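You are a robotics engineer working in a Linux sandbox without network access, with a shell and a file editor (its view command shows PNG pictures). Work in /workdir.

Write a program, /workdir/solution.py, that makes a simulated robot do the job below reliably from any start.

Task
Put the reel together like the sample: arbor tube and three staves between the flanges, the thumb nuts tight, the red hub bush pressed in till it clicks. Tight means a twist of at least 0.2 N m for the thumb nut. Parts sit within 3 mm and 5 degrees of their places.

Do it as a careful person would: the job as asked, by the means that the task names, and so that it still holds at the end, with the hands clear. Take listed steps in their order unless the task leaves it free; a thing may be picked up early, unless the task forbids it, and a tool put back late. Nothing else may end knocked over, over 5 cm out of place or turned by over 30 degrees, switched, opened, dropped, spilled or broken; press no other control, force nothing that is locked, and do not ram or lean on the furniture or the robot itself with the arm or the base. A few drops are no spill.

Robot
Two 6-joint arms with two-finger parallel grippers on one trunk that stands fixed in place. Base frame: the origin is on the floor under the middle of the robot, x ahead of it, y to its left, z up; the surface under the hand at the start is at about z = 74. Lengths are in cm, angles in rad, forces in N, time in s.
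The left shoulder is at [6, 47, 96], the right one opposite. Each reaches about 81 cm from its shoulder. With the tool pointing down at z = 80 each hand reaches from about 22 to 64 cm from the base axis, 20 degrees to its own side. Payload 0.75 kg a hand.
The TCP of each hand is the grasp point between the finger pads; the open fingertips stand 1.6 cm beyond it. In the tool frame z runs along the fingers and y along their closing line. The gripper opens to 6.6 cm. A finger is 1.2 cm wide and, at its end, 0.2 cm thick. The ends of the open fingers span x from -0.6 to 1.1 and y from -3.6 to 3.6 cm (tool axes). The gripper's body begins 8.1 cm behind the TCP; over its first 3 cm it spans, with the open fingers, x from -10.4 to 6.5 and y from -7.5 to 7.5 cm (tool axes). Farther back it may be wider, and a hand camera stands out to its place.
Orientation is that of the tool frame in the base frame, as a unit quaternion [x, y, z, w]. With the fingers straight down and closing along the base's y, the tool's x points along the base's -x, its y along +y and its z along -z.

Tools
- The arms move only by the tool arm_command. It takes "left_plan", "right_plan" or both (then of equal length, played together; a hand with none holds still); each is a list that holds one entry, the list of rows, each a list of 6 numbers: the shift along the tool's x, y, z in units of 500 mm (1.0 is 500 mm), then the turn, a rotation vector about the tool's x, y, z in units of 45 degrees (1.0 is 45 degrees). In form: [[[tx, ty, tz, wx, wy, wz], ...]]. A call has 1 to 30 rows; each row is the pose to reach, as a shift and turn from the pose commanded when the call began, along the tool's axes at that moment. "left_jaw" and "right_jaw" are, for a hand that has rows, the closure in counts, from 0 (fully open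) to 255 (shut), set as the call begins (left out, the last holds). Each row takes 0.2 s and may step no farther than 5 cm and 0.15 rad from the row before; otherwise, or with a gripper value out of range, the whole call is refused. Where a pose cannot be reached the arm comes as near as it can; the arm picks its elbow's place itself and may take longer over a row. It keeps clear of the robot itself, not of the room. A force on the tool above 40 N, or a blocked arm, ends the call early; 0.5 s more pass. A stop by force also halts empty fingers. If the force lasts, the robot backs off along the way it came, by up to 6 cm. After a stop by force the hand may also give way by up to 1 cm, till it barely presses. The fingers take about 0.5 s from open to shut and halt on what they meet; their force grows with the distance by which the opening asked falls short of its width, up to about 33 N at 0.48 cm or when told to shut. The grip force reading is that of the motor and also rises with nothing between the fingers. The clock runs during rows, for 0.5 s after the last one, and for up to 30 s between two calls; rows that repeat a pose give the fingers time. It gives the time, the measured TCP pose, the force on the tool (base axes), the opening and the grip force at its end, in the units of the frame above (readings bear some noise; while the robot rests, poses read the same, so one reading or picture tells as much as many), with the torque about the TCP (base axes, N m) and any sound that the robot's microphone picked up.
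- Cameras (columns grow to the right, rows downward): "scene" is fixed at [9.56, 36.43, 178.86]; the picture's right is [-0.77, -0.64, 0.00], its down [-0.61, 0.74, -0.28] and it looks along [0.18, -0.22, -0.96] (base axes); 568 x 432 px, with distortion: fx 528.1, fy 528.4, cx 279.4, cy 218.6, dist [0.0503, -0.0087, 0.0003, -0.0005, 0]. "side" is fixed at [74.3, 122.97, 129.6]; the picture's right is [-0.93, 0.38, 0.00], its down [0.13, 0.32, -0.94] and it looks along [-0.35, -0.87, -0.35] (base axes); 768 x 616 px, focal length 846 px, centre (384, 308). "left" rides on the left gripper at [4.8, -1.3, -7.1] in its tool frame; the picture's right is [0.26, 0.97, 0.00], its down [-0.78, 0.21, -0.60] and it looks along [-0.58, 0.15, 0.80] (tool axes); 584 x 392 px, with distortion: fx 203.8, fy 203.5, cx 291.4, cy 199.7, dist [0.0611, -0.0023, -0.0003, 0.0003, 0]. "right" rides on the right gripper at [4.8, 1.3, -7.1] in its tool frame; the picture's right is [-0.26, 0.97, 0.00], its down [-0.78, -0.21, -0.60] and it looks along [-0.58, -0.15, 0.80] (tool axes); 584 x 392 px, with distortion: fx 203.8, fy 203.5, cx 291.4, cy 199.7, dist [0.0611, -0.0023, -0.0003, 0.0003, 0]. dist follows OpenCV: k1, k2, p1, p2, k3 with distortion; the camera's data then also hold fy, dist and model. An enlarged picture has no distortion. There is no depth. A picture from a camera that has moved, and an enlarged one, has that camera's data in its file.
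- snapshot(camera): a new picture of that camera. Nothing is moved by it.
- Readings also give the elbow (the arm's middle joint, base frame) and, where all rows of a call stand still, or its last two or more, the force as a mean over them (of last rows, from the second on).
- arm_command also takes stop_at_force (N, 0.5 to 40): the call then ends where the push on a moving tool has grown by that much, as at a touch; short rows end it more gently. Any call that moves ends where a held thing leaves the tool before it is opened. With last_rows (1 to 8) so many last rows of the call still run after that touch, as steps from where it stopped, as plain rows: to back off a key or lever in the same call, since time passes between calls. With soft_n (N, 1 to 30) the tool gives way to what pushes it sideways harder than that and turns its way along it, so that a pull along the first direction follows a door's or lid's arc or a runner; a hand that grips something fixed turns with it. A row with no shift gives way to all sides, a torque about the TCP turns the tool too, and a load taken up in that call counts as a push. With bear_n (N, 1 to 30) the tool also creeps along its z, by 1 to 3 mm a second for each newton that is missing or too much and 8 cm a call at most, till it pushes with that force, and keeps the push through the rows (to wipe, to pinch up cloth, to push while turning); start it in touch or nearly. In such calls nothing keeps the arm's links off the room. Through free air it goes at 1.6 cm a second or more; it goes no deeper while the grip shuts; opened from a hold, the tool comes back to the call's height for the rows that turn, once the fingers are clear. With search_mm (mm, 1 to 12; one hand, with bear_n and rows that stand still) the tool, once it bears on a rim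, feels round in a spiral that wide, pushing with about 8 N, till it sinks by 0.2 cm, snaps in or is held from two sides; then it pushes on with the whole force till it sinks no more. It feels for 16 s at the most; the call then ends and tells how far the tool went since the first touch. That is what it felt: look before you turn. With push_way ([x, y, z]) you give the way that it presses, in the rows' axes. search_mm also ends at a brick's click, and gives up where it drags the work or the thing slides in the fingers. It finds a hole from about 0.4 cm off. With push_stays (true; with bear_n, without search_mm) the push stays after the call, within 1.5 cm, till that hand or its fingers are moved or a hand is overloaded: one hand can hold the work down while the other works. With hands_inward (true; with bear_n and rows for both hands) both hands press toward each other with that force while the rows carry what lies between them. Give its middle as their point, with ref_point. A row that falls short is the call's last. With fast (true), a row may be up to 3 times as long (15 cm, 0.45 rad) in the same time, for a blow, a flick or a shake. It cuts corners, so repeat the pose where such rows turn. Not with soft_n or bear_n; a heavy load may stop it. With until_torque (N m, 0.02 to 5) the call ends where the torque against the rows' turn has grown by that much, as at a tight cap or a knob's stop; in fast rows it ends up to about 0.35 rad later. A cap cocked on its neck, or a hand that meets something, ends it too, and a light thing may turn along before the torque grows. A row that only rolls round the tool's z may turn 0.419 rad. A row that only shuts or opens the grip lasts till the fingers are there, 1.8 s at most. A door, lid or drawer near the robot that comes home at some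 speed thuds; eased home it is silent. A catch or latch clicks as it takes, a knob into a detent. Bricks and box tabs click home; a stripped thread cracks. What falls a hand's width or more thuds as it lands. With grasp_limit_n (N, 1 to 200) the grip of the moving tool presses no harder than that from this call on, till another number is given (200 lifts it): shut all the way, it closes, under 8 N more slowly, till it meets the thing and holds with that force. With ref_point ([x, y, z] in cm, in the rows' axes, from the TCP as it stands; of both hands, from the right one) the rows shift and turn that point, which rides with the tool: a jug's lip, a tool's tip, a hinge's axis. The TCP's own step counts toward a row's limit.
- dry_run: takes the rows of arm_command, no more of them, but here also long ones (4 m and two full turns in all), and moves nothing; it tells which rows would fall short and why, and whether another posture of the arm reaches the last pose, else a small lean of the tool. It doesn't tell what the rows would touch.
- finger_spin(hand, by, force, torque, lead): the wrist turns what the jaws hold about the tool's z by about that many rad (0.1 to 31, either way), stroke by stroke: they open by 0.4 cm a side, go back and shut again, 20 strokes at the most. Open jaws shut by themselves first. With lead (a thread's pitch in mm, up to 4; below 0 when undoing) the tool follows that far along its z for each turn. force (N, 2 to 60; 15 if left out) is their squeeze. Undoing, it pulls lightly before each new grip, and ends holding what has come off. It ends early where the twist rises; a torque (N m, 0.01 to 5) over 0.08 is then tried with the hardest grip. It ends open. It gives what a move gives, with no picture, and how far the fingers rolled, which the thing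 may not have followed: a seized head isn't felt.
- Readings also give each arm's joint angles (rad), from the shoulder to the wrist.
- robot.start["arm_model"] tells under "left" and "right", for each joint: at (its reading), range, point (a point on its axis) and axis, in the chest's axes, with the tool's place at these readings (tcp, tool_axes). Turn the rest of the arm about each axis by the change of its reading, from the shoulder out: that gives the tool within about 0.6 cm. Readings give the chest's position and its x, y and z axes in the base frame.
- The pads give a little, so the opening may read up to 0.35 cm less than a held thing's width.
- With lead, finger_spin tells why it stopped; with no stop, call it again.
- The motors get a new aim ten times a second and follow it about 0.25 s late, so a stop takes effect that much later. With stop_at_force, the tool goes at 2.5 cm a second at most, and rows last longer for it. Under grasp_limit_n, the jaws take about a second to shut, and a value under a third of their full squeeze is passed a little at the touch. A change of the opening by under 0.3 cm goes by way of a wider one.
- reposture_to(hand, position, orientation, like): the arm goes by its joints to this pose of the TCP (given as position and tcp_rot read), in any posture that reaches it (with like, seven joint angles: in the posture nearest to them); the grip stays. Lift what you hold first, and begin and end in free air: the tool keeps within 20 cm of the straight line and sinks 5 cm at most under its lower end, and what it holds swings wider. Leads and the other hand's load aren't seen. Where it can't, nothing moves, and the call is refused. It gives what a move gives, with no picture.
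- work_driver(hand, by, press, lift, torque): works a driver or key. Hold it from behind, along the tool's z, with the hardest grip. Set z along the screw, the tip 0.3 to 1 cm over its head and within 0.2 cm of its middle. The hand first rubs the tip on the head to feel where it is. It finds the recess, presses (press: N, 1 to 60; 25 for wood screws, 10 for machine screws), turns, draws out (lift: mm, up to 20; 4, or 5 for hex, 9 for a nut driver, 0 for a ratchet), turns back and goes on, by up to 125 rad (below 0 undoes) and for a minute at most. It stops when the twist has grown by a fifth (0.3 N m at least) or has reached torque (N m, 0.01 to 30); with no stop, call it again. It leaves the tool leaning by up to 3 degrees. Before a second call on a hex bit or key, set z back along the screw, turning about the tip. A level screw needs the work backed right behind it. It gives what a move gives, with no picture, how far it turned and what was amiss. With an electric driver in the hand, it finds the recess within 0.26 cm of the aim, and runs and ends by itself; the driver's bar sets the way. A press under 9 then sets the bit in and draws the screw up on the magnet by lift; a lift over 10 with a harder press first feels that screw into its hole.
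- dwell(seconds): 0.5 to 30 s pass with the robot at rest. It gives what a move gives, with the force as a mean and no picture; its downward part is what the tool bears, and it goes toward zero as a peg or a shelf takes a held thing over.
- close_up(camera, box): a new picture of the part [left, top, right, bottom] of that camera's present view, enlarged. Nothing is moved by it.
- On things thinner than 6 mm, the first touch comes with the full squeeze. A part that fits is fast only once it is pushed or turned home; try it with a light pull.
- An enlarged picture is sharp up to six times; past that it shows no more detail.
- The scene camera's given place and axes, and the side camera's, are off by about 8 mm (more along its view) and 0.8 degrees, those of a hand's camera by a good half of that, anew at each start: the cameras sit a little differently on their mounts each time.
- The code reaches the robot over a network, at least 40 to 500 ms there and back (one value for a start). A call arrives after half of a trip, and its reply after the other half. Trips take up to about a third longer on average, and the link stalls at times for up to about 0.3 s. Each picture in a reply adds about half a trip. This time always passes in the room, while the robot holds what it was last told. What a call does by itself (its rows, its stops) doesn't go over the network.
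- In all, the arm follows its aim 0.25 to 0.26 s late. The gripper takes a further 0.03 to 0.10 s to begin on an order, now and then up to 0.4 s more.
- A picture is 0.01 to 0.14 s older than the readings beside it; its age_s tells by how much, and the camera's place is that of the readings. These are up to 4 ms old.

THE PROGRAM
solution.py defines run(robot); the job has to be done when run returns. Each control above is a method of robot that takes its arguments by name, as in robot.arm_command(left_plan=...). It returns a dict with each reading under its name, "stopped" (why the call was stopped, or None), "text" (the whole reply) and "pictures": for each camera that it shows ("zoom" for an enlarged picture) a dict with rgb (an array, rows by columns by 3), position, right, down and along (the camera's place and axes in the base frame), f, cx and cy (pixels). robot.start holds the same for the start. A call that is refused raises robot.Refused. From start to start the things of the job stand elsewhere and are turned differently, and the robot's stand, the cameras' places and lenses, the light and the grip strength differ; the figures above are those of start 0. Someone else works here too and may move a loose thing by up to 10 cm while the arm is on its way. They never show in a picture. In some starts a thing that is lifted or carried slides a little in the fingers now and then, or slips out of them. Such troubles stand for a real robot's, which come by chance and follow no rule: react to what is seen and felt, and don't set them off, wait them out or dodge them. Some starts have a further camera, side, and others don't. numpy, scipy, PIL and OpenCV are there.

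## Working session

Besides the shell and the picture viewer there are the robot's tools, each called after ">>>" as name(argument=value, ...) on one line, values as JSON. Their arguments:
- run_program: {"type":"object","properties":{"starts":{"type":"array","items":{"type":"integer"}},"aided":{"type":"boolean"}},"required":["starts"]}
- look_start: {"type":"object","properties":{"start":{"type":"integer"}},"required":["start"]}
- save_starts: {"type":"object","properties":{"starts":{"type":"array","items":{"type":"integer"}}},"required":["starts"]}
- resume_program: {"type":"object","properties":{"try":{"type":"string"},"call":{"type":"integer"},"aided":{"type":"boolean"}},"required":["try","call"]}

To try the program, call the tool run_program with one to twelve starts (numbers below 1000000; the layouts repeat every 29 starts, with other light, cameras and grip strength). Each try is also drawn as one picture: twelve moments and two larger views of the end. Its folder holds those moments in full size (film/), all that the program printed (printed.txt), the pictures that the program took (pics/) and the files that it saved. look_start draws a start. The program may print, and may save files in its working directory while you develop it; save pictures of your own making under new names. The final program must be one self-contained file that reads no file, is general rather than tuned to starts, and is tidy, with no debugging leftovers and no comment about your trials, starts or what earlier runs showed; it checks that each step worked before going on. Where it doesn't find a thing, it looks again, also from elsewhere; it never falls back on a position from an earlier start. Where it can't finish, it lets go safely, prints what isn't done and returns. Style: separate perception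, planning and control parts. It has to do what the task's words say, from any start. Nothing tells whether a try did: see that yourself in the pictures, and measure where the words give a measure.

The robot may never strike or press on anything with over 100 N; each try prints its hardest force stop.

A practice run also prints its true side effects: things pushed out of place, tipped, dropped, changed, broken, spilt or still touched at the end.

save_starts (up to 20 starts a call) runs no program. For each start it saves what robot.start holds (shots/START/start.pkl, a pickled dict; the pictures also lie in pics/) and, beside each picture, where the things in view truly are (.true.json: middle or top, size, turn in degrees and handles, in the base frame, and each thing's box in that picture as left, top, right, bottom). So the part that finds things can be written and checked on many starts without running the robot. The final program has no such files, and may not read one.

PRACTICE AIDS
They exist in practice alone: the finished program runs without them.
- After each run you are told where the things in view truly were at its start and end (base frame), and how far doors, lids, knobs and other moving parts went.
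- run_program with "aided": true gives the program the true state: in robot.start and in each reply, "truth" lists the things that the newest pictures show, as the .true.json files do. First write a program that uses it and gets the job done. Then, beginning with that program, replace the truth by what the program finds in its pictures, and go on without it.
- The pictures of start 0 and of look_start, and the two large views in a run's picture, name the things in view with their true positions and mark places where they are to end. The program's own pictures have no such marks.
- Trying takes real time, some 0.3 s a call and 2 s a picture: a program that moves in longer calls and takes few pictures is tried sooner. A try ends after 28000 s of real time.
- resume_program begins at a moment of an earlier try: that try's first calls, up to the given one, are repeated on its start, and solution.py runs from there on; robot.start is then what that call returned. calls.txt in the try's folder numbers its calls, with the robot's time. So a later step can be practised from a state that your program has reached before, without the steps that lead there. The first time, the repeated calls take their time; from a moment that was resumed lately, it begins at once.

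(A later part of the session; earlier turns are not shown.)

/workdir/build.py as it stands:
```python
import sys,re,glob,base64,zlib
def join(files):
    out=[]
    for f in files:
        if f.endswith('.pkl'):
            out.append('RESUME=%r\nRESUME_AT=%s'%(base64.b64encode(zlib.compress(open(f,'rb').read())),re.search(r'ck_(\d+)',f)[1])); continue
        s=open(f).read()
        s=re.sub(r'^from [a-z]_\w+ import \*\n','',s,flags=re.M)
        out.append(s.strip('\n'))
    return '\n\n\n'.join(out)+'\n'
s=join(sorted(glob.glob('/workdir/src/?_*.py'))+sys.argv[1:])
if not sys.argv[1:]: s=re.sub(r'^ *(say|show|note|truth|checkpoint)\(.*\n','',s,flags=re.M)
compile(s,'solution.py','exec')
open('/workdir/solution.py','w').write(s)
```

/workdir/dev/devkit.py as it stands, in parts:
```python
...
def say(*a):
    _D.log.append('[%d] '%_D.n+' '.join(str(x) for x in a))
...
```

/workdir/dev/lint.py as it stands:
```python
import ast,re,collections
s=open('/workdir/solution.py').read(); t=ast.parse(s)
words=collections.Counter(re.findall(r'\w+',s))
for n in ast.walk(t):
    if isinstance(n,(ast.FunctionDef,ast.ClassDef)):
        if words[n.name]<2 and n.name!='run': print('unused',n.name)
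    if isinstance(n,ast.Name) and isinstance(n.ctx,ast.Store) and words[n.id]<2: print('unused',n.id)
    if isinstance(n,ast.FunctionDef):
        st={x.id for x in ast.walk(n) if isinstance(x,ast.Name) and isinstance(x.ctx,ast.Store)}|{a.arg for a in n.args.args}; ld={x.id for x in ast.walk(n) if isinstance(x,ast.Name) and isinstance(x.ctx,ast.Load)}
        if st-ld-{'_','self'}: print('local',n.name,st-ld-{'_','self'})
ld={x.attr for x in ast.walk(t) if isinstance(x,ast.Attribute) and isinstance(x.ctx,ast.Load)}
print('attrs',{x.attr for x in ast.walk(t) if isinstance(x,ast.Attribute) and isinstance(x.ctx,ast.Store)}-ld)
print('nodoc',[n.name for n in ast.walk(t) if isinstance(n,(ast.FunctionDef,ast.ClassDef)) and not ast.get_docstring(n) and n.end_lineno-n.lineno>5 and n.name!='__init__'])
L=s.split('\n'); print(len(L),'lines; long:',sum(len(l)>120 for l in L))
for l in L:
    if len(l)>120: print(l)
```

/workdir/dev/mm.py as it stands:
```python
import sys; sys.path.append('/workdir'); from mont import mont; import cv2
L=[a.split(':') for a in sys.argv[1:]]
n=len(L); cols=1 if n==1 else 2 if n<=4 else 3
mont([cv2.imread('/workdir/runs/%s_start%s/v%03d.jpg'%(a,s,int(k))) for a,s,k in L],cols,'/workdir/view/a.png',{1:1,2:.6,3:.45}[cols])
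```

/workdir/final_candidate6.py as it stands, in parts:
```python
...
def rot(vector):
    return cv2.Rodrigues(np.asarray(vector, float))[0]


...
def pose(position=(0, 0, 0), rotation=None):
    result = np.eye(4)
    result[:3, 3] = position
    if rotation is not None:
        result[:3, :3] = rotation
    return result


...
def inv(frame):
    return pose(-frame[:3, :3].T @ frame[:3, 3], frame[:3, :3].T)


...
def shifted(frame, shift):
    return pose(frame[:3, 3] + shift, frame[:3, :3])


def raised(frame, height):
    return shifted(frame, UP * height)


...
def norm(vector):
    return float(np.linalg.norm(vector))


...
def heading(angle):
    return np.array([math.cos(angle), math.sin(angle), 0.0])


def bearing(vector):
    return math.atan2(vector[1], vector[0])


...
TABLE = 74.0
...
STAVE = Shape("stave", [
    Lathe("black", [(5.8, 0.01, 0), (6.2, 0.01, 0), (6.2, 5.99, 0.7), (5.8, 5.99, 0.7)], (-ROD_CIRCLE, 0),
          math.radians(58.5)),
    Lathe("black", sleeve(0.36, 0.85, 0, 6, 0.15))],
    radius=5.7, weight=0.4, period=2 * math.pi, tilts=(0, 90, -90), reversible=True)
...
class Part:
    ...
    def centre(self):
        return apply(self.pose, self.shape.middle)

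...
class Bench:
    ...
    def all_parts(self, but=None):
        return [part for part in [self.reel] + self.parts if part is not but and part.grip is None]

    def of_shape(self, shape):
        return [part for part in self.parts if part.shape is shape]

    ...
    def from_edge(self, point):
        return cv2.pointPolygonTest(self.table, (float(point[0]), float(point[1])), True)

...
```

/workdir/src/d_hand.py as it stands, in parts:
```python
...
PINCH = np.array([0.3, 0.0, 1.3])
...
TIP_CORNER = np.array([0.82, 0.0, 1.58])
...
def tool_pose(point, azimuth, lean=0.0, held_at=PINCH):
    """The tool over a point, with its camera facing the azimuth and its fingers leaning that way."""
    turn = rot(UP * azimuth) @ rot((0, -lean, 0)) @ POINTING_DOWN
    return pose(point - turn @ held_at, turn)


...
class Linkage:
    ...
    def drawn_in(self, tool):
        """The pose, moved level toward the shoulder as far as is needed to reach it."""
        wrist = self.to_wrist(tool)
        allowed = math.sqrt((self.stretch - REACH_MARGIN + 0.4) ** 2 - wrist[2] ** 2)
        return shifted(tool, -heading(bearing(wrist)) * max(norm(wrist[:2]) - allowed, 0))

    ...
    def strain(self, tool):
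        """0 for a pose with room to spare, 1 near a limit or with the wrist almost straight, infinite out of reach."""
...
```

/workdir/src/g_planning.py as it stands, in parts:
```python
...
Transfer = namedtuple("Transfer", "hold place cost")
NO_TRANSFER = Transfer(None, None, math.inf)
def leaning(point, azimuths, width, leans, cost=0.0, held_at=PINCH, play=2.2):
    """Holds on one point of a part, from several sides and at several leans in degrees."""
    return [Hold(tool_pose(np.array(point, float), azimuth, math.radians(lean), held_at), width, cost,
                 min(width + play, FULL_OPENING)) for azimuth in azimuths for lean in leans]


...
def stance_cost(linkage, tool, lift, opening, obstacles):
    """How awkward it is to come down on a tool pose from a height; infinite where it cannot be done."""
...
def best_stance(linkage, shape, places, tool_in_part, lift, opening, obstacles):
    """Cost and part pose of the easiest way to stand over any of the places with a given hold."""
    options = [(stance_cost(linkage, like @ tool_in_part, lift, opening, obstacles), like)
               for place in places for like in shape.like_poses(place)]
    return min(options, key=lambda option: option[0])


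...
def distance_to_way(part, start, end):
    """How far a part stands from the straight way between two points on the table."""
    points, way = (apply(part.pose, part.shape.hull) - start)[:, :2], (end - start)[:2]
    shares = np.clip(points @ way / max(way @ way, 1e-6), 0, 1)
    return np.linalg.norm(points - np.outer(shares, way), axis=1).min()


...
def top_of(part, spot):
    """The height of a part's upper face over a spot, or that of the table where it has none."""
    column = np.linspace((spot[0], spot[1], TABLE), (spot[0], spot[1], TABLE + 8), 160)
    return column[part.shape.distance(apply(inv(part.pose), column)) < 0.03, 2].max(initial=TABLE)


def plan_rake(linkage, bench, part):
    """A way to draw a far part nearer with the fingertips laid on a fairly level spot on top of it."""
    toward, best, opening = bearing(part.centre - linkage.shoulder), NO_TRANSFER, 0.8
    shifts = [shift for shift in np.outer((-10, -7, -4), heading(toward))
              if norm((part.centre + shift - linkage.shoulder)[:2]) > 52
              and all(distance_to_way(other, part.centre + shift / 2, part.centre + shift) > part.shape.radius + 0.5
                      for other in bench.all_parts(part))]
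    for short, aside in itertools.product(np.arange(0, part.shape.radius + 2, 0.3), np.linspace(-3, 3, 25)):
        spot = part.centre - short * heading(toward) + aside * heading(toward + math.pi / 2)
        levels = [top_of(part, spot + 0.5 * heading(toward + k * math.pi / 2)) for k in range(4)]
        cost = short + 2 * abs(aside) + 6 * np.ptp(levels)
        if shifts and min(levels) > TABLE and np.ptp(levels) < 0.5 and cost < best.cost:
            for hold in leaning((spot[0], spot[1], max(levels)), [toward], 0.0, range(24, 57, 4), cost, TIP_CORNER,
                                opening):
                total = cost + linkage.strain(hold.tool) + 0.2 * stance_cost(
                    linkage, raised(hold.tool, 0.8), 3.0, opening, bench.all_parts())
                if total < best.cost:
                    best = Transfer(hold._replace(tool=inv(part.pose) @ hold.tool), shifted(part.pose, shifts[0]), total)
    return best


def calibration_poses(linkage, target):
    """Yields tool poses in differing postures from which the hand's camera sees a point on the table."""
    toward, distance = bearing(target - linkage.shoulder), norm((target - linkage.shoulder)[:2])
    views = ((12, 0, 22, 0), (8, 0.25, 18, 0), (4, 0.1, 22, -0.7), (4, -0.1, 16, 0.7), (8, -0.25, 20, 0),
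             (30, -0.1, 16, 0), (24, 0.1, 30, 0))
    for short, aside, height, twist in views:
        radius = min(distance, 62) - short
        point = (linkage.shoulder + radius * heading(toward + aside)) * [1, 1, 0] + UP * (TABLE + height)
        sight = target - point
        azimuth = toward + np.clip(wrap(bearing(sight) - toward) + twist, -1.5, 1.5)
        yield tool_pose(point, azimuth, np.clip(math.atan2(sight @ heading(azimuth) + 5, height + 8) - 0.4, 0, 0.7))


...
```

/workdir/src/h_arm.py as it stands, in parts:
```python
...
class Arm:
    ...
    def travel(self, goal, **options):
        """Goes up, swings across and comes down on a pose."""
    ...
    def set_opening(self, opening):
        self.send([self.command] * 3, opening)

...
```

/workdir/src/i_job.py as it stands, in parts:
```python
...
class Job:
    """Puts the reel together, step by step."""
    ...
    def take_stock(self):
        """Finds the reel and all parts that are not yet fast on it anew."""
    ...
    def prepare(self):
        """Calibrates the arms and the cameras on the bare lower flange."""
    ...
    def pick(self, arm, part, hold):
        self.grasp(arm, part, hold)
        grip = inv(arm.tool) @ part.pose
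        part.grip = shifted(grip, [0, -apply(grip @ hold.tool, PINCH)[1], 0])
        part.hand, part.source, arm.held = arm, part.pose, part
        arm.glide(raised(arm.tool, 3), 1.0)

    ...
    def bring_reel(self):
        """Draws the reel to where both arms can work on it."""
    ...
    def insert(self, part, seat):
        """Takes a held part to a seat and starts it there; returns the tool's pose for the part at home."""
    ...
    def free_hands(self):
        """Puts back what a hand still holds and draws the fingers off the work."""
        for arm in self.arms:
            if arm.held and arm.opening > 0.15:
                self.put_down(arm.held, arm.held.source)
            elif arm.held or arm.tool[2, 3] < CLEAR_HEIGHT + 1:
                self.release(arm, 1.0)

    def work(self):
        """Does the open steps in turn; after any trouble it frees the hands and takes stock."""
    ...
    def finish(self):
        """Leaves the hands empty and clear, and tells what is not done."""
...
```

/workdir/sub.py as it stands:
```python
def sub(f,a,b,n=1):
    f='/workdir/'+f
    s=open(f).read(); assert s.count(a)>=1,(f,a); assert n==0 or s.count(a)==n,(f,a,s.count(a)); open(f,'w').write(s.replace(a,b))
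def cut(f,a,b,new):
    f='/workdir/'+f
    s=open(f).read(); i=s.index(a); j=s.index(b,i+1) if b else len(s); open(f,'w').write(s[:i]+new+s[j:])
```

```bash
cd /workdir && cat > /tmp/e.py <<'E'
import sys; sys.path.insert(0,'/workdir')
from sub import *
cut('src/g_planning.py','def plan_rake(','def calibration_poses(','''def plan_rake(linkage, bench, part):
    """A way to draw a far part nearer with the fingertips laid on a fairly level spot on top of it."""
    toward, best, opening = bearing(part.centre - linkage.shoulder), NO_TRANSFER, 0.8
    places = [shifted(part.pose, shift) for shift in np.outer((-10, -7, -4), heading(toward))
              if norm((part.centre + shift - linkage.shoulder)[:2]) > 52
              and all(distance_to_way(other, part.centre + shift / 2, part.centre + shift) > part.shape.radius + 0.5
                      for other in bench.all_parts(part))]
    if not places:
        return best
    sideways = sorted(np.linspace(-3, 3, 25), key=abs)
    for aside, short in itertools.product(sideways, np.arange(0, part.shape.radius + 2, 0.3)):
        spot = part.centre - short * heading(toward) + aside * heading(toward + math.pi / 2)
        levels = [top_of(part, spot + 0.5 * heading(toward + k * math.pi / 2)) for k in range(4)]
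        spot[2], doubt = max(levels), short + 2 * abs(aside) + 6 * np.ptp(levels)
        if min(levels) > TABLE and np.ptp(levels) < 0.5 and doubt < best.cost:
            for hold in leaning(spot, [toward], 0.0, range(24, 57, 4), held_at=TIP_CORNER, play=opening):
                above = stance_cost(linkage, raised(hold.tool, 0.8), 3.0, opening, bench.all_parts())
                cost = doubt + linkage.strain(hold.tool) + 0.2 * above
                if cost < best.cost:
                    best = Transfer(hold._replace(tool=inv(part.pose) @ hold.tool), places[0], cost)
    return best


''')
E
python /tmp/e.py; cat > dev/m7.py <<'E'
def main(robot,job):
    job=job or Job(robot); plain=Job.open_steps
    import sys; LINE=Job.work.__code__.co_firstlineno+5
    def steps(self):
        s=plain(self); return s if any('stave' in x[0] for x in s) or self.shaken or sys._getframe(1).f_lineno>LINE else []
    Job.open_steps=steps
    try:
        if 'SPOIL' in globals(): SPOIL(job)
        job.work()
    except Exception: say(traceback.format_exc())
    job.finish()
E
cat > dev/sp_far.py <<'E'
def SPOIL(job):
    for _ in range(3):
        try:
            if not job.calibrated: job.prepare()
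            job.bring_reel(); break
        except Trouble as t: say('prep',t); job.free_hands(); job.take_stock()
    arm=job.right; bench=job.bench; rng=np.random.default_rng(int(abs(bench.reel.centre[0])*1e4)); used=[]
    for k in range(2):
        try:
            parts=sorted([p for p in bench.of_shape(STAVE) if p.standing],key=lambda p:-norm(p.centre-arm.linkage.shoulder))
            for part in parts:
                holds=leaning((0.175,0,4.4),(-math.pi/2,math.pi/2),2.05,(24,32,40))
                c,like,h=min([(*best_stance(arm.linkage,STAVE,[part.pose],h.tool,4.0,h.opening,bench.all_parts(part)),h) for h in holds],key=lambda o:o[0])
                if c<math.inf: break
            else: break
            job.pick(arm,part,h._replace(tool=inv(part.pose)@like@h.tool))
            d=rng.uniform(63,69); S=arm.linkage.shoulder
            a=max(np.arange(-.15,.5,.03),key=lambda a:min([norm((S+d*heading(a)-p.centre)[:2]) for p in bench.all_parts(part)]+[1.2*bench.from_edge(S+d*heading(a))]))
            T=tool_pose(np.r_[(S+d*heading(a))[:2],TABLE+8],a+rng.uniform(-.4,.4),0.55)@pose(PINCH,rot((rng.choice([-1,1])*rng.uniform(.5,.7),0,0)))@pose(-PINCH)
            arm.travel(arm.linkage.drawn_in(T)); say('DROP',d,a); arm.set_opening(5.5); arm.held=None; part.grip=None
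        except Trouble as t: say('spoil',t)
        try: job.free_hands(); job.take_stock()
        except Trouble as t: say('spoil2',t)
    job.shaken=True
E
python build.py; python dev/lint.py; python build.py dev/devkit.py dev/m7.py
```

```text
local hides {'eye'}
local hides {'eye'}
attrs set()
nodoc ['edges']
2363 lines; long: 0
```

>>> resume_program(try="060_start351", call=246)

```text
start 351: the program ran to its end; ended at 462 s after 0 calls; force stops 0; side effects: none; picture: runs/061_start351/film.png
truly, at the start (base frame, cm): lower reel flange middle [53.5, 1.4, 78.6], turned -104.0 degrees; arbor tube middle [45.8, -16.2, 77.6], turned -71.0 degrees; upper reel flange middle [49.5, 32.7, 75.3], turned -83.0 degrees; barrel stave middle [66.8, -18.3, 77.0], turned -92.0 degrees; barrel stave middle [50.9, -24.5, 77.0], turned -116.0 degrees; barrel stave middle [46.4, -32.2, 77.0], turned -95.0 degrees; hub bush middle [37.0, 8.9, 75.2], turned -90.0 degrees; thumb nut middle [36.2, -9.9, 75.2], turned 173.0 degrees; thumb nut middle [39.2, -26.9, 75.2], turned -31.0 degrees; thumb nut middle [38.6, -37.7, 75.2], turned -139.0 degrees
truly, at the end (base frame, cm): lower reel flange middle [43.2, -9.4, 78.6], turned -109.0 degrees; arbor tube middle [43.2, -9.4, 78.1], turned -91.0 degrees; upper reel flange middle [49.5, 32.7, 75.3], turned -83.0 degrees; barrel stave middle [73.7, -14.8, 75.6], turned 132.0 degrees; barrel stave middle [39.8, -12.4, 77.9], turned -139.0 degrees; barrel stave middle [47.5, -10.9, 77.9], turned -19.0 degrees; hub bush middle [37.0, 8.9, 75.2], turned -90.0 degrees; thumb nut middle [47.8, -47.3, 75.3], turned 30.0 degrees; thumb nut middle [39.2, -26.9, 75.2], turned -31.0 degrees; thumb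 nut middle [38.6, -37.7, 75.2], turned -139.0 degrees
```

```bash
cd /workdir && cp final_candidate6.py solution.py; ./L | grep -v "\] find\| reel " | tail -n 50
```

```text
/workdir/runs/061_start351
[0] Traceback (most recent call last):
 File "solution.py", line 2459, in run
 try: main(robot, restore(robot) if 'RESUME' in globals() else None)
 ~~~~^^^^^^^^^^^^^^^^^^^^^^^^^^^^^^^^^^^^^^^^^^^^^^^^^^^^^^^^^^
 File "solution.py", line 2466, in main
 job=job or Job(robot); plain=Job.open_steps
 ~~~^^^^^^^
 File "solution.py", line 1928, in __init__
 self.cameras = {arm: HandCamera(robot, arm) for arm in self.arms}
 ~~~~~~~~~~^^^^^^^^^^^^
 File "solution.py", line 1152, in __init__
 super().__init__(robot, arm.side)
 ~~~~~~~~~~~~~~~~^^^^^^^^^^^^^^^^^
 File "solution.py", line 1122, in __init__
 lens = robot.start["pictures"][name]
 ~~~~~~~~~~~~~~~~~~~~~~~^^^^^^
KeyError: 'right'
```

```bash
cd /workdir && sed -i "s/^    job=job or Job(robot); plain=Job.open_steps/    if not robot.start['pictures'].get('right'): robot.start['pictures']={n:robot.snapshot(camera=n)['pictures'][n] for n in ('scene','left','right')}\n&/" dev/m7.py && python build.py dev/devkit.py dev/m7.py
```

```text
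(no output)
```

>>> resume_program(try="060_start351", call=246)

```text
start 351: the program ran to its end; ended at 893 s after 286 calls; force stops 0; side effects: none; picture: runs/062_start351/film.png
truly, at the start (base frame, cm): lower reel flange middle [53.5, 1.4, 78.6], turned -104.0 degrees; arbor tube middle [45.8, -16.2, 77.6], turned -71.0 degrees; upper reel flange middle [49.5, 32.7, 75.3], turned -83.0 degrees; barrel stave middle [66.8, -18.3, 77.0], turned -92.0 degrees; barrel stave middle [50.9, -24.5, 77.0], turned -116.0 degrees; barrel stave middle [46.4, -32.2, 77.0], turned -95.0 degrees; hub bush middle [37.0, 8.9, 75.2], turned -90.0 degrees; thumb nut middle [36.2, -9.9, 75.2], turned 173.0 degrees; thumb nut middle [39.2, -26.9, 75.2], turned -31.0 degrees; thumb nut middle [38.6, -37.7, 75.2], turned -139.0 degrees
truly, at the end (base frame, cm): lower reel flange middle [43.2, -9.4, 78.6], turned -109.0 degrees; arbor tube middle [43.2, -9.4, 78.1], turned -91.0 degrees; upper reel flange middle [49.5, 32.7, 75.3], turned -83.0 degrees; barrel stave middle [73.7, -14.8, 75.6], turned 132.0 degrees; barrel stave middle [39.8, -12.4, 77.9], turned -139.0 degrees; barrel stave middle [47.5, -10.9, 77.9], turned -19.0 degrees; hub bush middle [37.0, 8.9, 75.2], turned -90.0 degrees; thumb nut middle [47.8, -47.3, 75.3], turned 30.0 degrees; thumb nut middle [39.2, -26.9, 75.2], turned -31.0 degrees; thumb nut middle [38.6, -37.7, 75.2], turned -139.0 degrees
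```

```bash
cd /workdir && cp final_candidate6.py solution.py; ./L | grep -v "\] find\| reel " | tail -n 50
```

```text
[194] v46 fix 0.76 0.0067 [0.01 0.03 0.12 0.01 0. 0. ]
[194] rms [0.1 0.5 0.7 1.1 0.6 0. ]
[196] v47 fix 0.55 0.0060 [ 0.1 -0.2 0.05 0.01 0. 0.01]
[198] v48 fix 0.67 0.0043 [-0.76 -0.35 -0.48 -0. 0.03 -0. ]
[198] rms [2.4 0.8 0.8 1.2 2.8 1.1]
[200] v49 fix 0.65 0.0046 [-0.06 0.28 -0.05 0. 0. 0. ]
[200] left 3 off [ 11. 3. 7. -35. -38. -28.] base [-0.17 0.16 0.08] mount [-0.021 -0.41 -0.125 -0.005 0.004 0.002] [43.76 -9.07 74.45]
[200] TROUBLE the left camera does not make out its fingers or the lower flange
[201] CHECKPOINT 9 True
[214] mount 0.9285714285714286
[215] v50 fix 0.62 0.0042 [-0.43 -0.53 -0.57 -0. 0.01 -0.01]
[217] v51 fix 0.62 0.0040 [-0.46 -0.75 -0.68 -0.02 0.01 -0.01]
[219] v52 fix 0.67 0.0045 [-0.74 0.24 0.04 0.01 0.01 -0. ]
[219] rms [0. 0. 0. 0. 0. 0.]
[222] v53 fix 0.77 0.0061 [0.02 0.06 0.18 0.01 0. 0.01]
[222] rms [0.2 0.7 0.9 1.2 0.9 0.1]
[224] v54 fix 0.55 0.0062 [ 0.11 -0.19 0.03 0.01 0. 0. ]
[226] v55 fix 0.63 0.0053 [-0.38 -0.23 -0.38 0. 0.02 0. ]
[228] v56 fix 0.62 0.0045 [-0.46 -0.04 -0.18 0. 0.01 -0. ]
[228] left 2 off [ 14. 9. -5. -39. -31. -16.] base [-0.16 0.18 0.02] mount [-0.021 -0.402 -0.143 -0.003 0.004 0.002] [43.79 -9.01 74.45]
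[228] TROUBLE the left camera does not make out its fingers or the lower flange
[229] CHECKPOINT 9 True
[242] mount 0.9340659340659341
[243] v57 fix 0.61 0.0047 [-0.24 -1.16 -0.95 -0.02 0. -0.02]
[245] v58 fix 0.61 0.0039 [-0.47 -0.84 -0.79 -0.03 0. -0. ]
[247] v59 fix 0.64 0.0045 [-0.69 0.13 -0.03 0. 0. 0. ]
[250] v60 fix 0.75 0.0075 [ 0.56 -0.24 -0.26 0.01 -0. 0.01]
[250] rms [0. 0. 0. 0. 0. 0.]
[252] v61 fix 0.56 0.0061 [-0.2 -0.22 -0.05 -0. 0. 0. ]
[254] v62 fix 0.67 0.0043 [-1.13 -0.2 -0.53 -0. 0.02 0.01]
[254] rms [0.4 0.4 1. 0.1 3. 0.5]
[256] v63 fix 0.63 0.0044 [ 0.02 0.31 0.06 -0. 0. 0. ]
[256] left 2 off [ 9. 5. 4. -30. -32. -35.] base [-0.13 0.16 0.09] mount [-0.031 -0.404 -0.12 -0.004 0.004 0.002] [43.81 -9.15 74.45]
[256] TROUBLE the left camera does not make out its fingers or the lower flange
[257] CHECKPOINT 9 True
[270] mount 0.9395604395604396
[271] v64 fix 0.60 0.0045 [-0.43 -1.22 -0.95 -0.03 0.01 -0.02]
[273] v65 fix 0.62 0.0039 [-0.48 -0.79 -0.64 -0.02 0.01 -0.01]
[275] v66 fix 0.67 0.0048 [-0.78 0.28 0.05 0.01 0.02 -0. ]
[275] rms [0. 0. 0. 0. 0. 0.]
[276] sync left True [-0. -0.04 0. 0. -0. 0. ]
[279] v67 fix 0.78 0.0064 [ 0.01 -0.02 0.09 0.01 0. 0. ]
[279] rms [0. 0.4 0.6 0.9 0.7 0.1]
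[281] v68 fix 0.56 0.0059 [ 0.32 -0.25 0.04 0.01 -0. 0.01]
[283] v69 fix 0.68 0.0043 [-0.54 -0.69 -0.71 0. 0.02 -0. ]
[283] rms [2.5 0.8 0.8 1.1 2.8 1.1]
[285] v70 fix 0.64 0.0045 [-0.07 0.29 -0.03 0. 0. -0. ]
[285] left 3 off [ 11. 2. 7. -36. -37. -29.] base [-0.16 0.15 0.05] mount [-0.035 -0.404 -0.11 -0.004 0.004 0.002] [43.76 -9.09 74.45]
[285] TROUBLE the left camera does not make out its fingers or the lower flange
[286] RESULT ['fit the arbor tube', 'fit the stave', 'fit the stave', 'fit the stave', 'fit the upper flange', 'fit the thumb nut', 'fit the thumb nut', 'fit the thumb nu
```

```bash
cd /workdir && python build.py dev/devkit.py dev/sp_far.py dev/m7.py
```

```text
(no output)
```

>>> run_program(starts=[351,330,336,339,345,350])

```text
start 351: the program ran to its end; ended at 896 s after 498 calls; force stops 0; side effects: none; picture: runs/063_start351/film.png
truly, at the start (base frame, cm): lower reel flange middle [53.5, 1.4, 78.6], turned -104.0 degrees; arbor tube middle [45.8, -16.2, 77.6], turned -71.0 degrees; upper reel flange middle [49.5, 32.7, 75.3], turned -83.0 degrees; barrel stave middle [66.8, -18.3, 77.0], turned -92.0 degrees; barrel stave middle [50.9, -24.5, 77.0], turned -116.0 degrees; barrel stave middle [46.4, -32.2, 77.0], turned -95.0 degrees; hub bush middle [37.0, 8.9, 75.2], turned -90.0 degrees; thumb nut middle [36.2, -9.9, 75.2], turned 173.0 degrees; thumb nut middle [39.2, -26.9, 75.2], turned -31.0 degrees; thumb nut middle [38.6, -37.7, 75.2], turned -139.0 degrees
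truly, at the end (base frame, cm): lower reel flange middle [43.0, -9.2, 78.6], turned -106.0 degrees; arbor tube middle [42.9, -9.1, 78.1], turned -89.0 degrees; upper reel flange middle [49.5, 32.7, 75.3], turned -83.0 degrees; barrel stave middle [66.2, -21.4, 75.6], turned 37.0 degrees; barrel stave middle [69.1, -36.5, 75.6], turned -171.0 degrees; barrel stave middle [47.4, -10.4, 77.9], turned -16.0 degrees; hub bush middle [37.0, 8.9, 75.2], turned -90.0 degrees; thumb nut middle [47.7, -40.9, 75.2], turned 159.0 degrees; thumb nut middle [39.2, -26.9, 75.2], turned -31.0 degrees; thumb nut middle [38.6, -37.7, 75.2], turned -139.0 degrees

start 330: the program ran to its end; ended at 794 s after 482 calls; force stops 0; side effects: none; picture: runs/063_start330/film.png
truly, at the start (base frame, cm): lower reel flange middle [38.4, -5.1, 78.6], turned -96.0 degrees; arbor tube middle [27.3, -22.3, 77.6], turned -100.0 degrees; upper reel flange middle [37.4, 26.3, 75.3], turned -101.0 degrees; barrel stave middle [40.9, -20.9, 77.0], turned -103.0 degrees; barrel stave middle [54.4, -18.5, 77.0], turned 23.0 degrees; barrel stave middle [48.4, -34.2, 77.0], turned 45.0 degrees; hub bush middle [24.0, 10.9, 75.2], turned -95.0 degrees; thumb nut middle [23.7, -27.6, 75.2], turned -113.0 degrees; thumb nut middle [27.3, -35.2, 75.2], turned -91.0 degrees; thumb nut middle [33.4, -31.4, 75.2], turned -104.0 degrees
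truly, at the end (base frame, cm): lower reel flange middle [38.3, -5.3, 78.6], turned -95.0 degrees; arbor tube middle [38.2, -5.3, 78.1], turned -90.0 degrees; upper reel flange middle [37.4, 26.3, 75.3], turned -101.0 degrees; barrel stave middle [43.0, -5.7, 77.9], turned -5.0 degrees; barrel stave middle [36.3, -1.2, 77.9], turned 115.0 degrees; barrel stave middle [35.7, -9.0, 77.9], turned -125.0 degrees; hub bush middle [24.0, 10.9, 75.2], turned -95.0 degrees; thumb nut middle [23.7, -27.6, 75.2], turned -113.0 degrees; thumb nut middle [27.3, -35.2, 75.2], turned -91.0 degrees; thumb nut middle [33.4, -31.4, 75.2], turned -104.0 degrees

start 336: the program ran to its end; ended at 474 s after 253 calls; force stops 0; side effects: none; picture: runs/063_start336/film.png
truly, at the start (base frame, cm): lower reel flange middle [36.0, -2.1, 78.6], turned -94.0 degrees; arbor tube middle [37.7, -25.6, 77.6], turned -124.0 degrees; upper reel flange middle [45.3, 26.8, 75.3], turned -55.0 degrees; barrel stave middle [52.9, -19.1, 77.0], turned -74.0 degrees; barrel stave middle [47.9, -28.9, 77.0], turned 54.0 degrees; barrel stave middle [48.7, -41.6, 77.0], turned -118.0 degrees; hub bush middle [27.5, 17.1, 75.2], turned -94.0 degrees; thumb nut middle [25.2, -22.9, 75.2], turned -102.0 degrees; thumb nut middle [28.6, -32.9, 75.2], turned -127.0 degrees; thumb nut middle [25.6, -42.4, 75.2], turned 1.0 degrees
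truly, at the end (base frame, cm): lower reel flange middle [36.1, -2.1, 78.6], turned -93.0 degrees; arbor tube middle [36.1, -2.2, 78.1], turned -98.0 degrees; upper reel flange middle [45.3, 26.8, 75.3], turned -55.0 degrees; barrel stave middle [33.6, -5.9, 77.9], turned -123.0 degrees; barrel stave middle [34.0, 2.0, 77.9], turned 118.0 degrees; barrel stave middle [40.7, -2.3, 77.9], turned -3.0 degrees; hub bush middle [27.5, 17.1, 75.2], turned -94.0 degrees; thumb nut middle [25.2, -22.9, 75.2], turned -102.0 degrees; thumb nut middle [28.6, -32.9, 75.2], turned -127.0 degrees; thumb nut middle [25.6, -42.4, 75.2], turned 1.0 degrees

start 339: the program ran to its end; ended at 622 s after 363 calls; force stops 0; side effects: none; picture: runs/063_start339/film.png
truly, at the start (base frame, cm): lower reel flange middle [50.8, 2.1, 78.6], turned 97.0 degrees; arbor tube middle [35.3, -7.8, 77.6], turned -83.0 degrees; upper reel flange middle [45.5, 25.9, 75.3], turned -99.0 degrees; barrel stave middle [49.5, -15.4, 77.0], turned -80.0 degrees; barrel stave middle [52.5, -25.5, 77.0], turned -105.0 degrees; barrel stave middle [46.0, -36.1, 77.0], turned -71.0 degrees; hub bush middle [32.7, 8.6, 75.2], turned -102.0 degrees; thumb nut middle [33.6, -23.1, 75.2], turned 26.0 degrees; thumb nut middle [27.4, -23.7, 75.2], turned -77.0 degrees; thumb nut middle [35.8, -30.1, 75.2], turned -113.0 degrees
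truly, at the end (base frame, cm): lower reel flange middle [34.3, -7.2, 78.6], turned 97.0 degrees; arbor tube middle [34.2, -7.2, 78.1], turned -91.0 degrees; upper reel flange middle [45.5, 25.9, 75.3], turned -99.0 degrees; barrel stave middle [29.7, -7.7, 77.9], turned -174.0 degrees; barrel stave middle [36.1, -2.9, 77.9], turned 68.0 degrees; barrel stave middle [37.0, -10.9, 77.9], turned -53.0 degrees; hub bush middle [32.7, 8.6, 75.2], turned -102.0 degrees; thumb nut middle [33.6, -23.1, 75.2], turned 26.0 degrees; thumb nut middle [27.4, -23.7, 75.2], turned -77.0 degrees; thumb nut middle [35.8, -30.1, 75.2], turned -113.0 degrees

start 345: the program ran to its end; ended at 516 s after 307 calls; force stops 0; side effects: none; picture: runs/063_start345/film.png
truly, at the start (base frame, cm): lower reel flange middle [43.0, 4.1, 78.6], turned -83.0 degrees; arbor tube middle [21.0, -4.3, 77.6], turned -108.0 degrees; upper reel flange middle [43.8, 31.7, 75.3], turned -78.0 degrees; barrel stave middle [43.5, -10.8, 77.0], turned -91.0 degrees; barrel stave middle [56.5, -14.7, 77.0], turned -99.0 degrees; barrel stave middle [40.5, -20.6, 77.0], turned -84.0 degrees; hub bush middle [23.5, 19.9, 75.2], turned -83.0 degrees; thumb nut middle [21.6, -14.5, 75.2], turned -127.0 degrees; thumb nut middle [22.7, -21.9, 75.2], turned -109.0 degrees; thumb nut middle [29.2, -22.0, 75.2], turned -97.0 degrees
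truly, at the end (base frame, cm): lower reel flange middle [35.6, -6.9, 78.6], turned -82.0 degrees; arbor tube middle [35.6, -7.0, 78.1], turned -53.0 degrees; upper reel flange middle [43.8, 31.7, 75.3], turned -78.0 degrees; barrel stave middle [33.8, -11.2, 77.9], turned -112.0 degrees; barrel stave middle [32.8, -3.3, 77.9], turned 128.0 degrees; barrel stave middle [40.2, -6.2, 77.9], turned 9.0 degrees; hub bush middle [23.5, 19.9, 75.2], turned -83.0 degrees; thumb nut middle [21.6, -14.5, 75.2], turned -127.0 degrees; thumb nut middle [22.7, -21.9, 75.2], turned -109.0 degrees; thumb nut middle [29.2, -22.0, 75.2], turned -97.0 degrees

start 350: the program ran to its end; ended at 554 s after 313 calls; force stops 0; side effects: none; picture: runs/063_start350/film.png
truly, at the start (base frame, cm): lower reel flange middle [48.3, 4.8, 78.6], turned -88.0 degrees; arbor tube middle [33.5, -12.7, 77.6], turned -127.0 degrees; upper reel flange middle [46.5, 32.6, 75.3], turned -79.0 degrees; barrel stave middle [53.3, -12.5, 77.0], turned -106.0 degrees; barrel stave middle [59.2, -21.4, 77.0], turned -86.0 degrees; barrel stave middle [47.3, -32.2, 77.0], turned -70.0 degrees; hub bush middle [28.7, 17.3, 75.2], turned -70.0 degrees; thumb nut middle [38.4, -24.0, 75.2], turned -80.0 degrees; thumb nut middle [39.4, -16.9, 75.2], turned -21.0 degrees; thumb nut middle [28.5, -30.9, 75.2], turned -69.0 degrees
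truly, at the end (base frame, cm): lower reel flange middle [33.6, -3.4, 78.6], turned -98.0 degrees; arbor tube middle [33.5, -3.3, 78.1], turned -119.0 degrees; upper reel flange middle [46.5, 32.6, 75.3], turned -79.0 degrees; barrel stave middle [30.7, -6.9, 77.9], turned -128.0 degrees; barrel stave middle [31.8, 0.9, 77.9], turned 112.0 degrees; barrel stave middle [38.1, -4.0, 77.9], turned -9.0 degrees; hub bush middle [28.7, 17.3, 75.2], turned -70.0 degrees; thumb nut middle [38.4, -24.0, 75.2], turned -80.0 degrees; thumb nut middle [39.4, -16.9, 75.2], turned -21.0 degrees; thumb nut middle [28.5, -30.9, 75.2], turned -69.0 degrees
```

```bash
cd /workdir && cp final_candidate6.py solution.py; for d in runs/063*; do ./L $d | grep "runs\|DROP\|spoil\|prep\|rake\|\] on \|\] move\|TROUBLE\|RESULT\|Error" | cut -c1-100; done
```

```text
runs/063_start330
[70] DROP 65.70969536047055 0.48
[96] DROP 65.53622369820198 0.15
[186] move stave 1.57 1.57 [ 58. -28. 79.] 6.0
[188] TROUBLE the stave is not where it was
[223] rake stave [ 77.2 -37.5 76. ] 1.57 [ 77.2 -37.5 77.2]
[228] on [0.39 0.16 0.89] [1.6, -0.6, 0.2]
[228] TROUBLE a pose is out of reach
[244] move stave 1.57 1.57 [ 58. -28. 79.] 6.0
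[247] TROUBLE the stave is not where it was
[282] rake stave [ 77.2 -37.5 76. ] 1.57 [ 77.2 -37.5 77.2]
[289] on [0.29 0.04 0.71] [-1.9, -0.3, 0.2]
[290] raked [ 0.2 -0.05 0.51] [2.0, 0.2, -0.5]
[306] move stave 1.55 1.57 [ 57. -31. 79.] 6.0
[309] TROUBLE the stave lies otherwise than it seemed
[310] move stave 1.57 1.57 [ 53. -27. 75.] 6.0
[332] move stave 1.57 3.14 [ 55. -29. 80.] 1.7
[349] TROUBLE the stave is not where it was
[383] rake stave [ 76.2 -38. 76. ] 1.57 [ 74.4 -38.3 77.1]
[387] on [0.52 0.03 0.95] [-2.8, 0.1, -0.5]
[388] raked [-0.1 0.47 0.55] [0.4, -0.3, -1.2]
[434] move stave 1.54 3.14 [ 56. -34. 80.] 1.7
[482] RESULT ['fit the upper flange', 'fit the thumb nut', 'fit the thumb nut', 'fit the thumb nut',
runs/063_start336
[73] DROP 67.5560677955965 0.48
[93] spoil the stave is not where it was
[206] move stave 1.57 3.14 [ 53. -24. 80.] 1.7
[253] RESULT ['fit the upper flange', 'fit the thumb nut', 'fit the thumb nut', 'fit the thumb nut',
runs/063_start339
[59] move arbor tube 0.0 0.0 [ 42. -25. 74.] 3.6
[99] DROP 65.82673628040278 0.21
[126] DROP 63.769675612481215 0.48
[182] TROUBLE the stave is not where it was
[227] move stave 1.57 1.57 [ 56. -42. 75.] 6.0
[249] move stave 1.58 3.14 [ 57. -39. 80.] 1.7
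[295] move stave 1.55 1.57 [ 54. -30. 75.] 6.0
[314] move stave 1.58 3.14 [ 54. -27. 80.] 1.7
[363] RESULT ['fit the upper flange', 'fit the thumb nut', 'fit the thumb nut', 'fit the thumb nut',
runs/063_start345
[59] move stave 0.0 0.0 [ 54. -27. 74.] 2.05
[87] spoil the stave is not where it was
[116] DROP 66.70759355638404 0.24000000000000002
[230] move stave 1.54 1.57 [ 56. -37. 75.] 6.0
[251] move stave 1.58 3.14 [ 56. -34. 80.] 1.7
[307] RESULT ['fit the upper flange', 'fit the thumb nut', 'fit the thumb nut', 'fit the thumb nut',
runs/063_start350
[59] move arbor tube 0.0 0.0 [ 31. -21. 74.] 3.6
[100] DROP 64.63127676414578 0.41999999999999993
[130] DROP 65.10350664100655 0.29999999999999993
[248] rake stave [ 69.5 -19.5 75.3] 1.57 [ 68.4 -19.1 76.1]
[252] on [ 0.02 0.05 -0.08] [-1.1, 0.3, 2.2]
[253] raked [0.36 0.14 0.8 ] [1.0, -0.2, -0.7]
[266] move stave 1.57 0.0 [ 54. -27. 74.] 1.7
[313] RESULT ['fit the upper flange', 'fit the thumb nut', 'fit the thumb nut', 'fit the thumb nut',
runs/063_start351
[59] move arbor tube 0.0 0.0 [ 57. -37. 74.] 3.6
[75] move thumb nut 0.0 0.0 [ 48. -41. 74.] 2.6
[85] prep a move stopped in row 10 (right hand): the held thing left the tool; the commanded pose is
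[101] move thumb nut 0.0 0.0 [ 48. -41. 74.] 2.6
[143] DROP 66.26832358716564 0.41999999999999993
[169] DROP 63.90199681921721 0.24000000000000002
[256] move stave 1.57 1.57 [ 54. -33. 75.] 6.0
[264] TROUBLE a pose is out of reach
[280] move stave 1.57 1.57 [ 54. -33. 75.] 6.0
[289] TROUBLE a pose is out of reach
[305] move stave 1.57 1.57 [ 54. -33. 75.] 6.0
[314] TROUBLE a pose is out of reach
[330] move stave 1.57 1.57 [ 54. -33. 75.] 6.0
[340] TROUBLE a pose is out of reach
[356] move stave 1.57 1.57 [ 54. -33. 75.] 6.0
[365] TROUBLE a pose is out of reach
[381] move stave 1.57 1.57 [ 54. -33. 75.] 6.0
[390] TROUBLE a pose is out of reach
[406] move stave 1.57 1.57 [ 54. -33. 75.] 6.0
[415] TROUBLE a pose is out of reach
[431] move stave 1.57 1.57 [ 54. -33. 75.] 6.0
[440] TROUBLE a pose is out of reach
[456] move stave 1.57 1.57 [ 54. -33. 75.] 6.0
[465] TROUBLE a pose is out of reach
[481] move stave 1.57 1.57 [ 54. -33. 75.] 6.0
[490] TROUBLE a pose is out of reach
[498] RESULT ['fit the stave', 'fit the stave', 'fit the upper flange', 'fit the thumb nut', 'fit th
```

```bash
cd /workdir && ./L runs/063_start351 | awk -F'[][]' '$2>=250 && $2<=295' | grep -v "\] find" | cut -c1-200; grep -h STOCK runs/063_start351/log.txt | tail -1; echo; ./L runs/063_start330 | awk -F'[][]' '($2>=184 && $2<=190) || ($2>=222 && $2<=249) || ($2>=330 && $2<=350)' | grep -v "\] find" | cut -c1-140; grep -h STOCK runs/063_start330/log.txt | sed -n 3,5p | grep -o "('tave[^)]*)" | tr '\n' ' '
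```

```text
[250] home [-0.16 -0.21 0.03] [1.5, 0.2, 2.1]
[255] v52 reel 0.93 [ 0.026 -0.051 -0.106 0.002 -0.001 -0.004] [0.96, 0.88]
[255] v53 seat stave 0.86 [ 0.022 -0.03 0.038 -0.012 0.009 -0.007] gain 0.37
[256] CHECKPOINT 7 False
[256] move stave 1.57 1.57 [ 54. -33. 75.] 6.0
[258] v54 refresh stave 0.90 [-1.04 0.05 0.05 -0.03 0.16 -0.03]
[264] TROUBLE a pose is out of reach
[265] CHECKPOINT 7 True
[272] v55 reel 0.93 [-0.327 -0.199 0.561 0.002 0. 0.013] [0.98, 0.95, 0.81]
[273] v56 reel 0.93 [-0.002 -0.015 0.192 0.001 -0.002 -0. ] [0.97, 0.95, 0.8]
[280] STOCK [('ange', 43.2, -9.3, 75.0, 0.0), ('ange', 49.3, 33.1, 74.4, 0.0), ('bush', 36.9, 9.0, 75.2, 0.0), ('tave', 66.7, -21.3, 75.2, 1.56), ('tave', 70.1, -36.4, 75
[280] move stave 1.57 1.57 [ 54. -33. 75.] 6.0
[283] v57 refresh stave 0.91 [-1.06 0.04 0.06 -0.03 0.17 -0.03]
[289] TROUBLE a pose is out of reach
[290] CHECKPOINT 7 True
[481] STOCK [('ange', 43.2, -9.3, 75.0, 0.0), ('ange', 49.3, 33.1, 74.4, 0.0), ('bush', 36.9, 9.0, 75.2, 0.0), ('tave', 66.7, -21.3, 75.2, 1.56), ('tave', 70.1, -36.4, 75.2, 1.57), (' nut', 39.6, -27.1, 75.2, 0.0), (' nut', 48.2, -41.1, 75.2, 0.0), (' nut', 39.1, -38.0, 75.2, 0.0)]

[185] v39 reel 0.87 [ 0.013 -0.067 0.003 -0.002 -0.001 -0.005] [0.93, 0.65]
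[185] v40 seat stave 0.80 [-0.036 -0.055 0.015 -0.013 0.009 0.001] gain 0.35
[186] CHECKPOINT 7 False
[186] move stave 1.57 1.57 [ 58. -28. 79.] 6.0
[188] v41 refresh stave 0.29 [-0.77 -0.45 -0.03 0.03 -0. 0.09]
[188] rival 0.2902400629673357
[188] TROUBLE the stave is not where it was
[189] CHECKPOINT 7 True
[223] STOCK [('ange', 38.4, -5.3, 74.5, 0.0), ('ange', 37.1, 26.7, 74.4, 0.0), ('bush', 23.7, 11.0, 75.2, 0.0), ('tave', 77.2, -37.5, 76.0, 
[223] rake stave [ 77.2 -37.5 76. ] 1.57 [ 77.2 -37.5 77.2]
[225] v50 refresh stave 0.61 [-1.18 0.3 -0.04 -0. 0.01 -0. ]
[225] rival 0.6116504854368932
[228] on [0.39 0.16 0.89] [1.6, -0.6, 0.2]
[228] TROUBLE a pose is out of reach
[229] CHECKPOINT 7 True
[236] v51 reel 0.91 [ 0.326 0.431 1.09 -0.004 0.011 0.009] [0.94, 0.83, 0.9]
[237] v52 reel 0.95 [ 0.162 0.234 0.717 -0.003 0.014 0. ] [0.99, 0.74, 0.95]
[244] STOCK [('ange', 38.2, -5.2, 75.0, 0.0), ('ange', 37.1, 26.7, 74.4, 0.0), ('bush', 23.7, 11.0, 75.2, 0.0), ('tave', 67.7, -19.6, 76.0, 
[244] move stave 1.57 1.57 [ 58. -28. 79.] 6.0
[247] v53 refresh stave 0.30 [-0.7 -0.41 -0.03 0.03 -0. 0.08]
[247] rival 0.3079294748481151
[247] TROUBLE the stave is not where it was
[248] CHECKPOINT 7 True
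[332] v69 refresh stave 0.86 [ 0.15 0.03 -0.05 -0.13 0.11 0.01]
[332] move stave 1.57 3.14 [ 55. -29. 80.] 1.7
[335] v70 refresh stave 0.77 [ 0.09 0.05 -0.04 0.01 -0.01 0. ]
[338] v71 refresh stave 0.87 [-0.01 -0.06 0.07 0. 0. -0.01]
[339] grasp miss [-0. -0.03 -0.06]
[340] width 1.66 1.7 33.1
[344] v72 grip 0.86 [-0.141 -0.009 0.005 0.016 -0.008 0.017]
[349] v73 refresh stave 0.20 [ 0.1 0. -0.02 -0.01 -0.01 -0.02]
[349] rival 0.3828941285251965
[349] TROUBLE the stave is not where it was
[350] CHECKPOINT 7 True
('tave', 41.1, -21.4, 77.0, 0.0) ('tave', 67.7, -19.6, 76.0, 1.57) ('tave', 77.2, -37.5, 76.0, 1.57) ('tave', 41.1, -21.4, 77.0, 0.0) ('tave', 67.7, -19.6, 76.0, 1.57) ('tave', 77.2, -37.5, 76.0, 1.57) ('tave', 77.2, -37.5, 76.0, 1.57) ('tave', 70.4, -8.8, 77.0, 0.0) 
```

```bash
cd /workdir && python dev/mm.py 063:351:54 063:330:41 063:330:50 063:330:73; sed -n '/^def resting_sighting/,/^def find_on/p' final_candidate6.py | grep -v '^$'
```

```text
def resting_sighting(picture, shape, place, rise=0.3):
    """A sighting of a part that may slide and turn; unless it stands on the table, it may lie askew too."""
    foot = pose(apply(place, shape.middle))
    turns = shape.period or abs(place[2, 2]) < 0.99
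    tip = 0.004 if place[2, 2] > 0.999 and place[2, 3] < TABLE + 0.6 else 0.06
    slide_link = Unknown(foot, (2, 2, rise), (tip, tip, 0.3 if turns else 0))
    return Sighting(picture, [Unknown(picture.pose)], shape, [slide_link, Unknown(inv(foot) @ place)])
def resting_poses(shape, tilt, level):
    """Poses of a part on a level face, at a tilt and all yaws that differ."""
    step = math.radians(8 if shape.period else 15)
    return [shape.resting(UP * level, yaw, tilt) for yaw in
            np.arange(0, (shape.period or step / 2) if tilt % 180 == 0 else math.pi * (2 - shape.reversible), step)]
def best_match(picture, shape, spot, tilt, level, others):
    """Likeness and pose of the best fit of a shape that rests on a level near a spot, at about a tilt."""
    radius = picture.pixels_per_cm(spot) * np.clip(0.6 * shape.radius, 2.0, 4.0)
    around = bystanders(picture, [part for part in others if norm(part.centre - spot) < part.shape.radius + 14])
    trials = []
    for stance in resting_poses(shape, tilt, level):
        middle = apply(stance, shape.middle)
        place = shifted(stance, picture.point_at(picture.pixels_of(spot), middle[2]) - middle)
        sighting = resting_sighting(picture, shape, place, 0.008 * norm(picture.pose[:3, 3] - spot))
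        if traced([sighting]):
            trials.append((*best_shifts([sighting], radius, 1)[0], sighting))
    best, colours = (0.0, None), Colours(picture)
    for _, shift, sighting in sorted(trials, key=lambda trial: -trial[0])[:3]:
        slide([sighting], free_links([sighting]), shift)
        fit([sighting] + around, (9, 5, 3))
        score, place = likeness(sighting, colours), settled(sighting, level)
        if score > best[0] and not already_known(picture, Part(shape, place), others):
            best = (score, place)
    return best
def identify(picture, shape, spot, level, others):
    """Likeness and pose of a part near a spot: standing if that fits well, else lying in any way."""
    best = (0.0, None)
    for tilt in shape.tilts:
        score, place = best_match(picture, shape, spot, tilt, level, others)
        if score > best[0] + 0.02:
            best = (score, place)
        if best[0] > 0.8 and not tilt:
            break
    return best
def settled(sighting, level=None):
    """The fitted pose of a resting part, moved along the line of sight onto a level, or else near to its old height."""
    (link, body), picture = sighting.place, sighting.picture
    turn = link.value[:3, :3] if tilt_of(link.value) > 0.04 else rot(UP * yaw_of(link.value))
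    if level is None:
        height = link.guess[2, 3] + np.clip(link.change()[2], -0.8, 0.8)
    else:
        height = level - (apply(body.value, sighting.shape.hull) @ turn[2]).min()
    return pose(picture.point_at(picture.pixels_of(link.value[:3, 3]), height), turn) @ body.value
def erase(mask, picture, part):
    pixels = picture.pixels_of(apply(part.pose, part.shape.hull))
    corners = cv2.convexHull(np.clip(pixels, -5000, 5000).astype(np.int32))
    cv2.fillConvexPoly(mask, corners, 0)
    cv2.polylines(mask, [corners], True, 0, 5)
def within_reach(picture):
    """A mask of the pixels that show the table's level where an arm may get to."""
    rays = picture.rays(np.dstack(np.meshgrid(*map(np.arange, picture.size)))) @ picture.pose[:3, :3].T
    spots = picture.pose[:2, 3] + rays[..., :2] * (TABLE - picture.pose[2, 3]) / np.minimum(rays[..., 2:], -0.01)
    return np.linalg.norm(np.abs(spots) - SHOULDER, axis=2) < FARTHEST
def discs(colours, scale):
    """A mask for each large wooden disc in a picture."""
    wood = opened(~opened(~opened(colours.masks["wood"], 1.5 * scale), 7 * scale), 7 * scale)
    count, labels = cv2.connectedComponents(wood.astype(np.uint8))
    return [cv2.dilate((labels == label).astype(np.uint8), np.ones((5, 5))) > 0 for label in range(1, count)
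            if colours.table[labels == label].mean() < 0.2]
def find(camera, overview, shape, count, known):
    """Up to so many parts of a shape, other than the known ones, that a camera shows on the table."""
    colours = Colours(overview)
    scale = overview.f / (overview.pose[2, 3] - TABLE)
    table = cv2.erode(filled_hull(colours.table).astype(np.uint8), np.ones((3, 3)), iterations=int(0.8 * scale)) > 0
    mask = colours.masks[shape.material] & table & ~colours.shadow & within_reach(overview)
    for disc in discs(colours, scale):
        is_sample = (colours.masks["red"] & disc).sum() > 4 * scale ** 2
        if is_sample or shape.material in ("card", "brass"):
            mask &= ~disc
    mask = mask.astype(np.float32)
    for part in known:
        erase(mask, overview, part)
    found, least = {}, 0.7 if shape.material == "wood" else 0.52
    for _ in range(count + 5):
        density = cv2.GaussianBlur(mask, (0, 0), 0.45 * shape.radius * scale)
        sure = [part for part, score in found.items() if score > least + 0.17]
        if len(sure) == count or density.max() < 0.04:
            break
        pixel = np.unravel_index(density.argmax(), density.shape)[::-1]
        cv2.circle(mask, tuple(map(int, pixel)), int(max(0.8 * shape.radius, 2) * scale), 0, -1)
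        spot = overview.point_at(pixel, TABLE + (1 if shape.material == "wood" else shape.height / 2))
        picture = camera.shoot(spot, max(shape.radius + 5, 9))
        score, place = identify(picture, shape, spot, TABLE, known + sure)
        if score > least:
            part = Part(shape, place)
            foot = overview.pixels_of(np.array([[*part.centre[:2], TABLE]]))
            if share_in(table, overview, foot) and all(norm(part.centre - other.centre) > 2 for other in found):
                found[part] = score - 0.1 * (not part.standing)
                erase(mask, overview, part)
    return sorted(found, key=found.get, reverse=True)[:count]
def find_on(camera, middle, shape, known):
```

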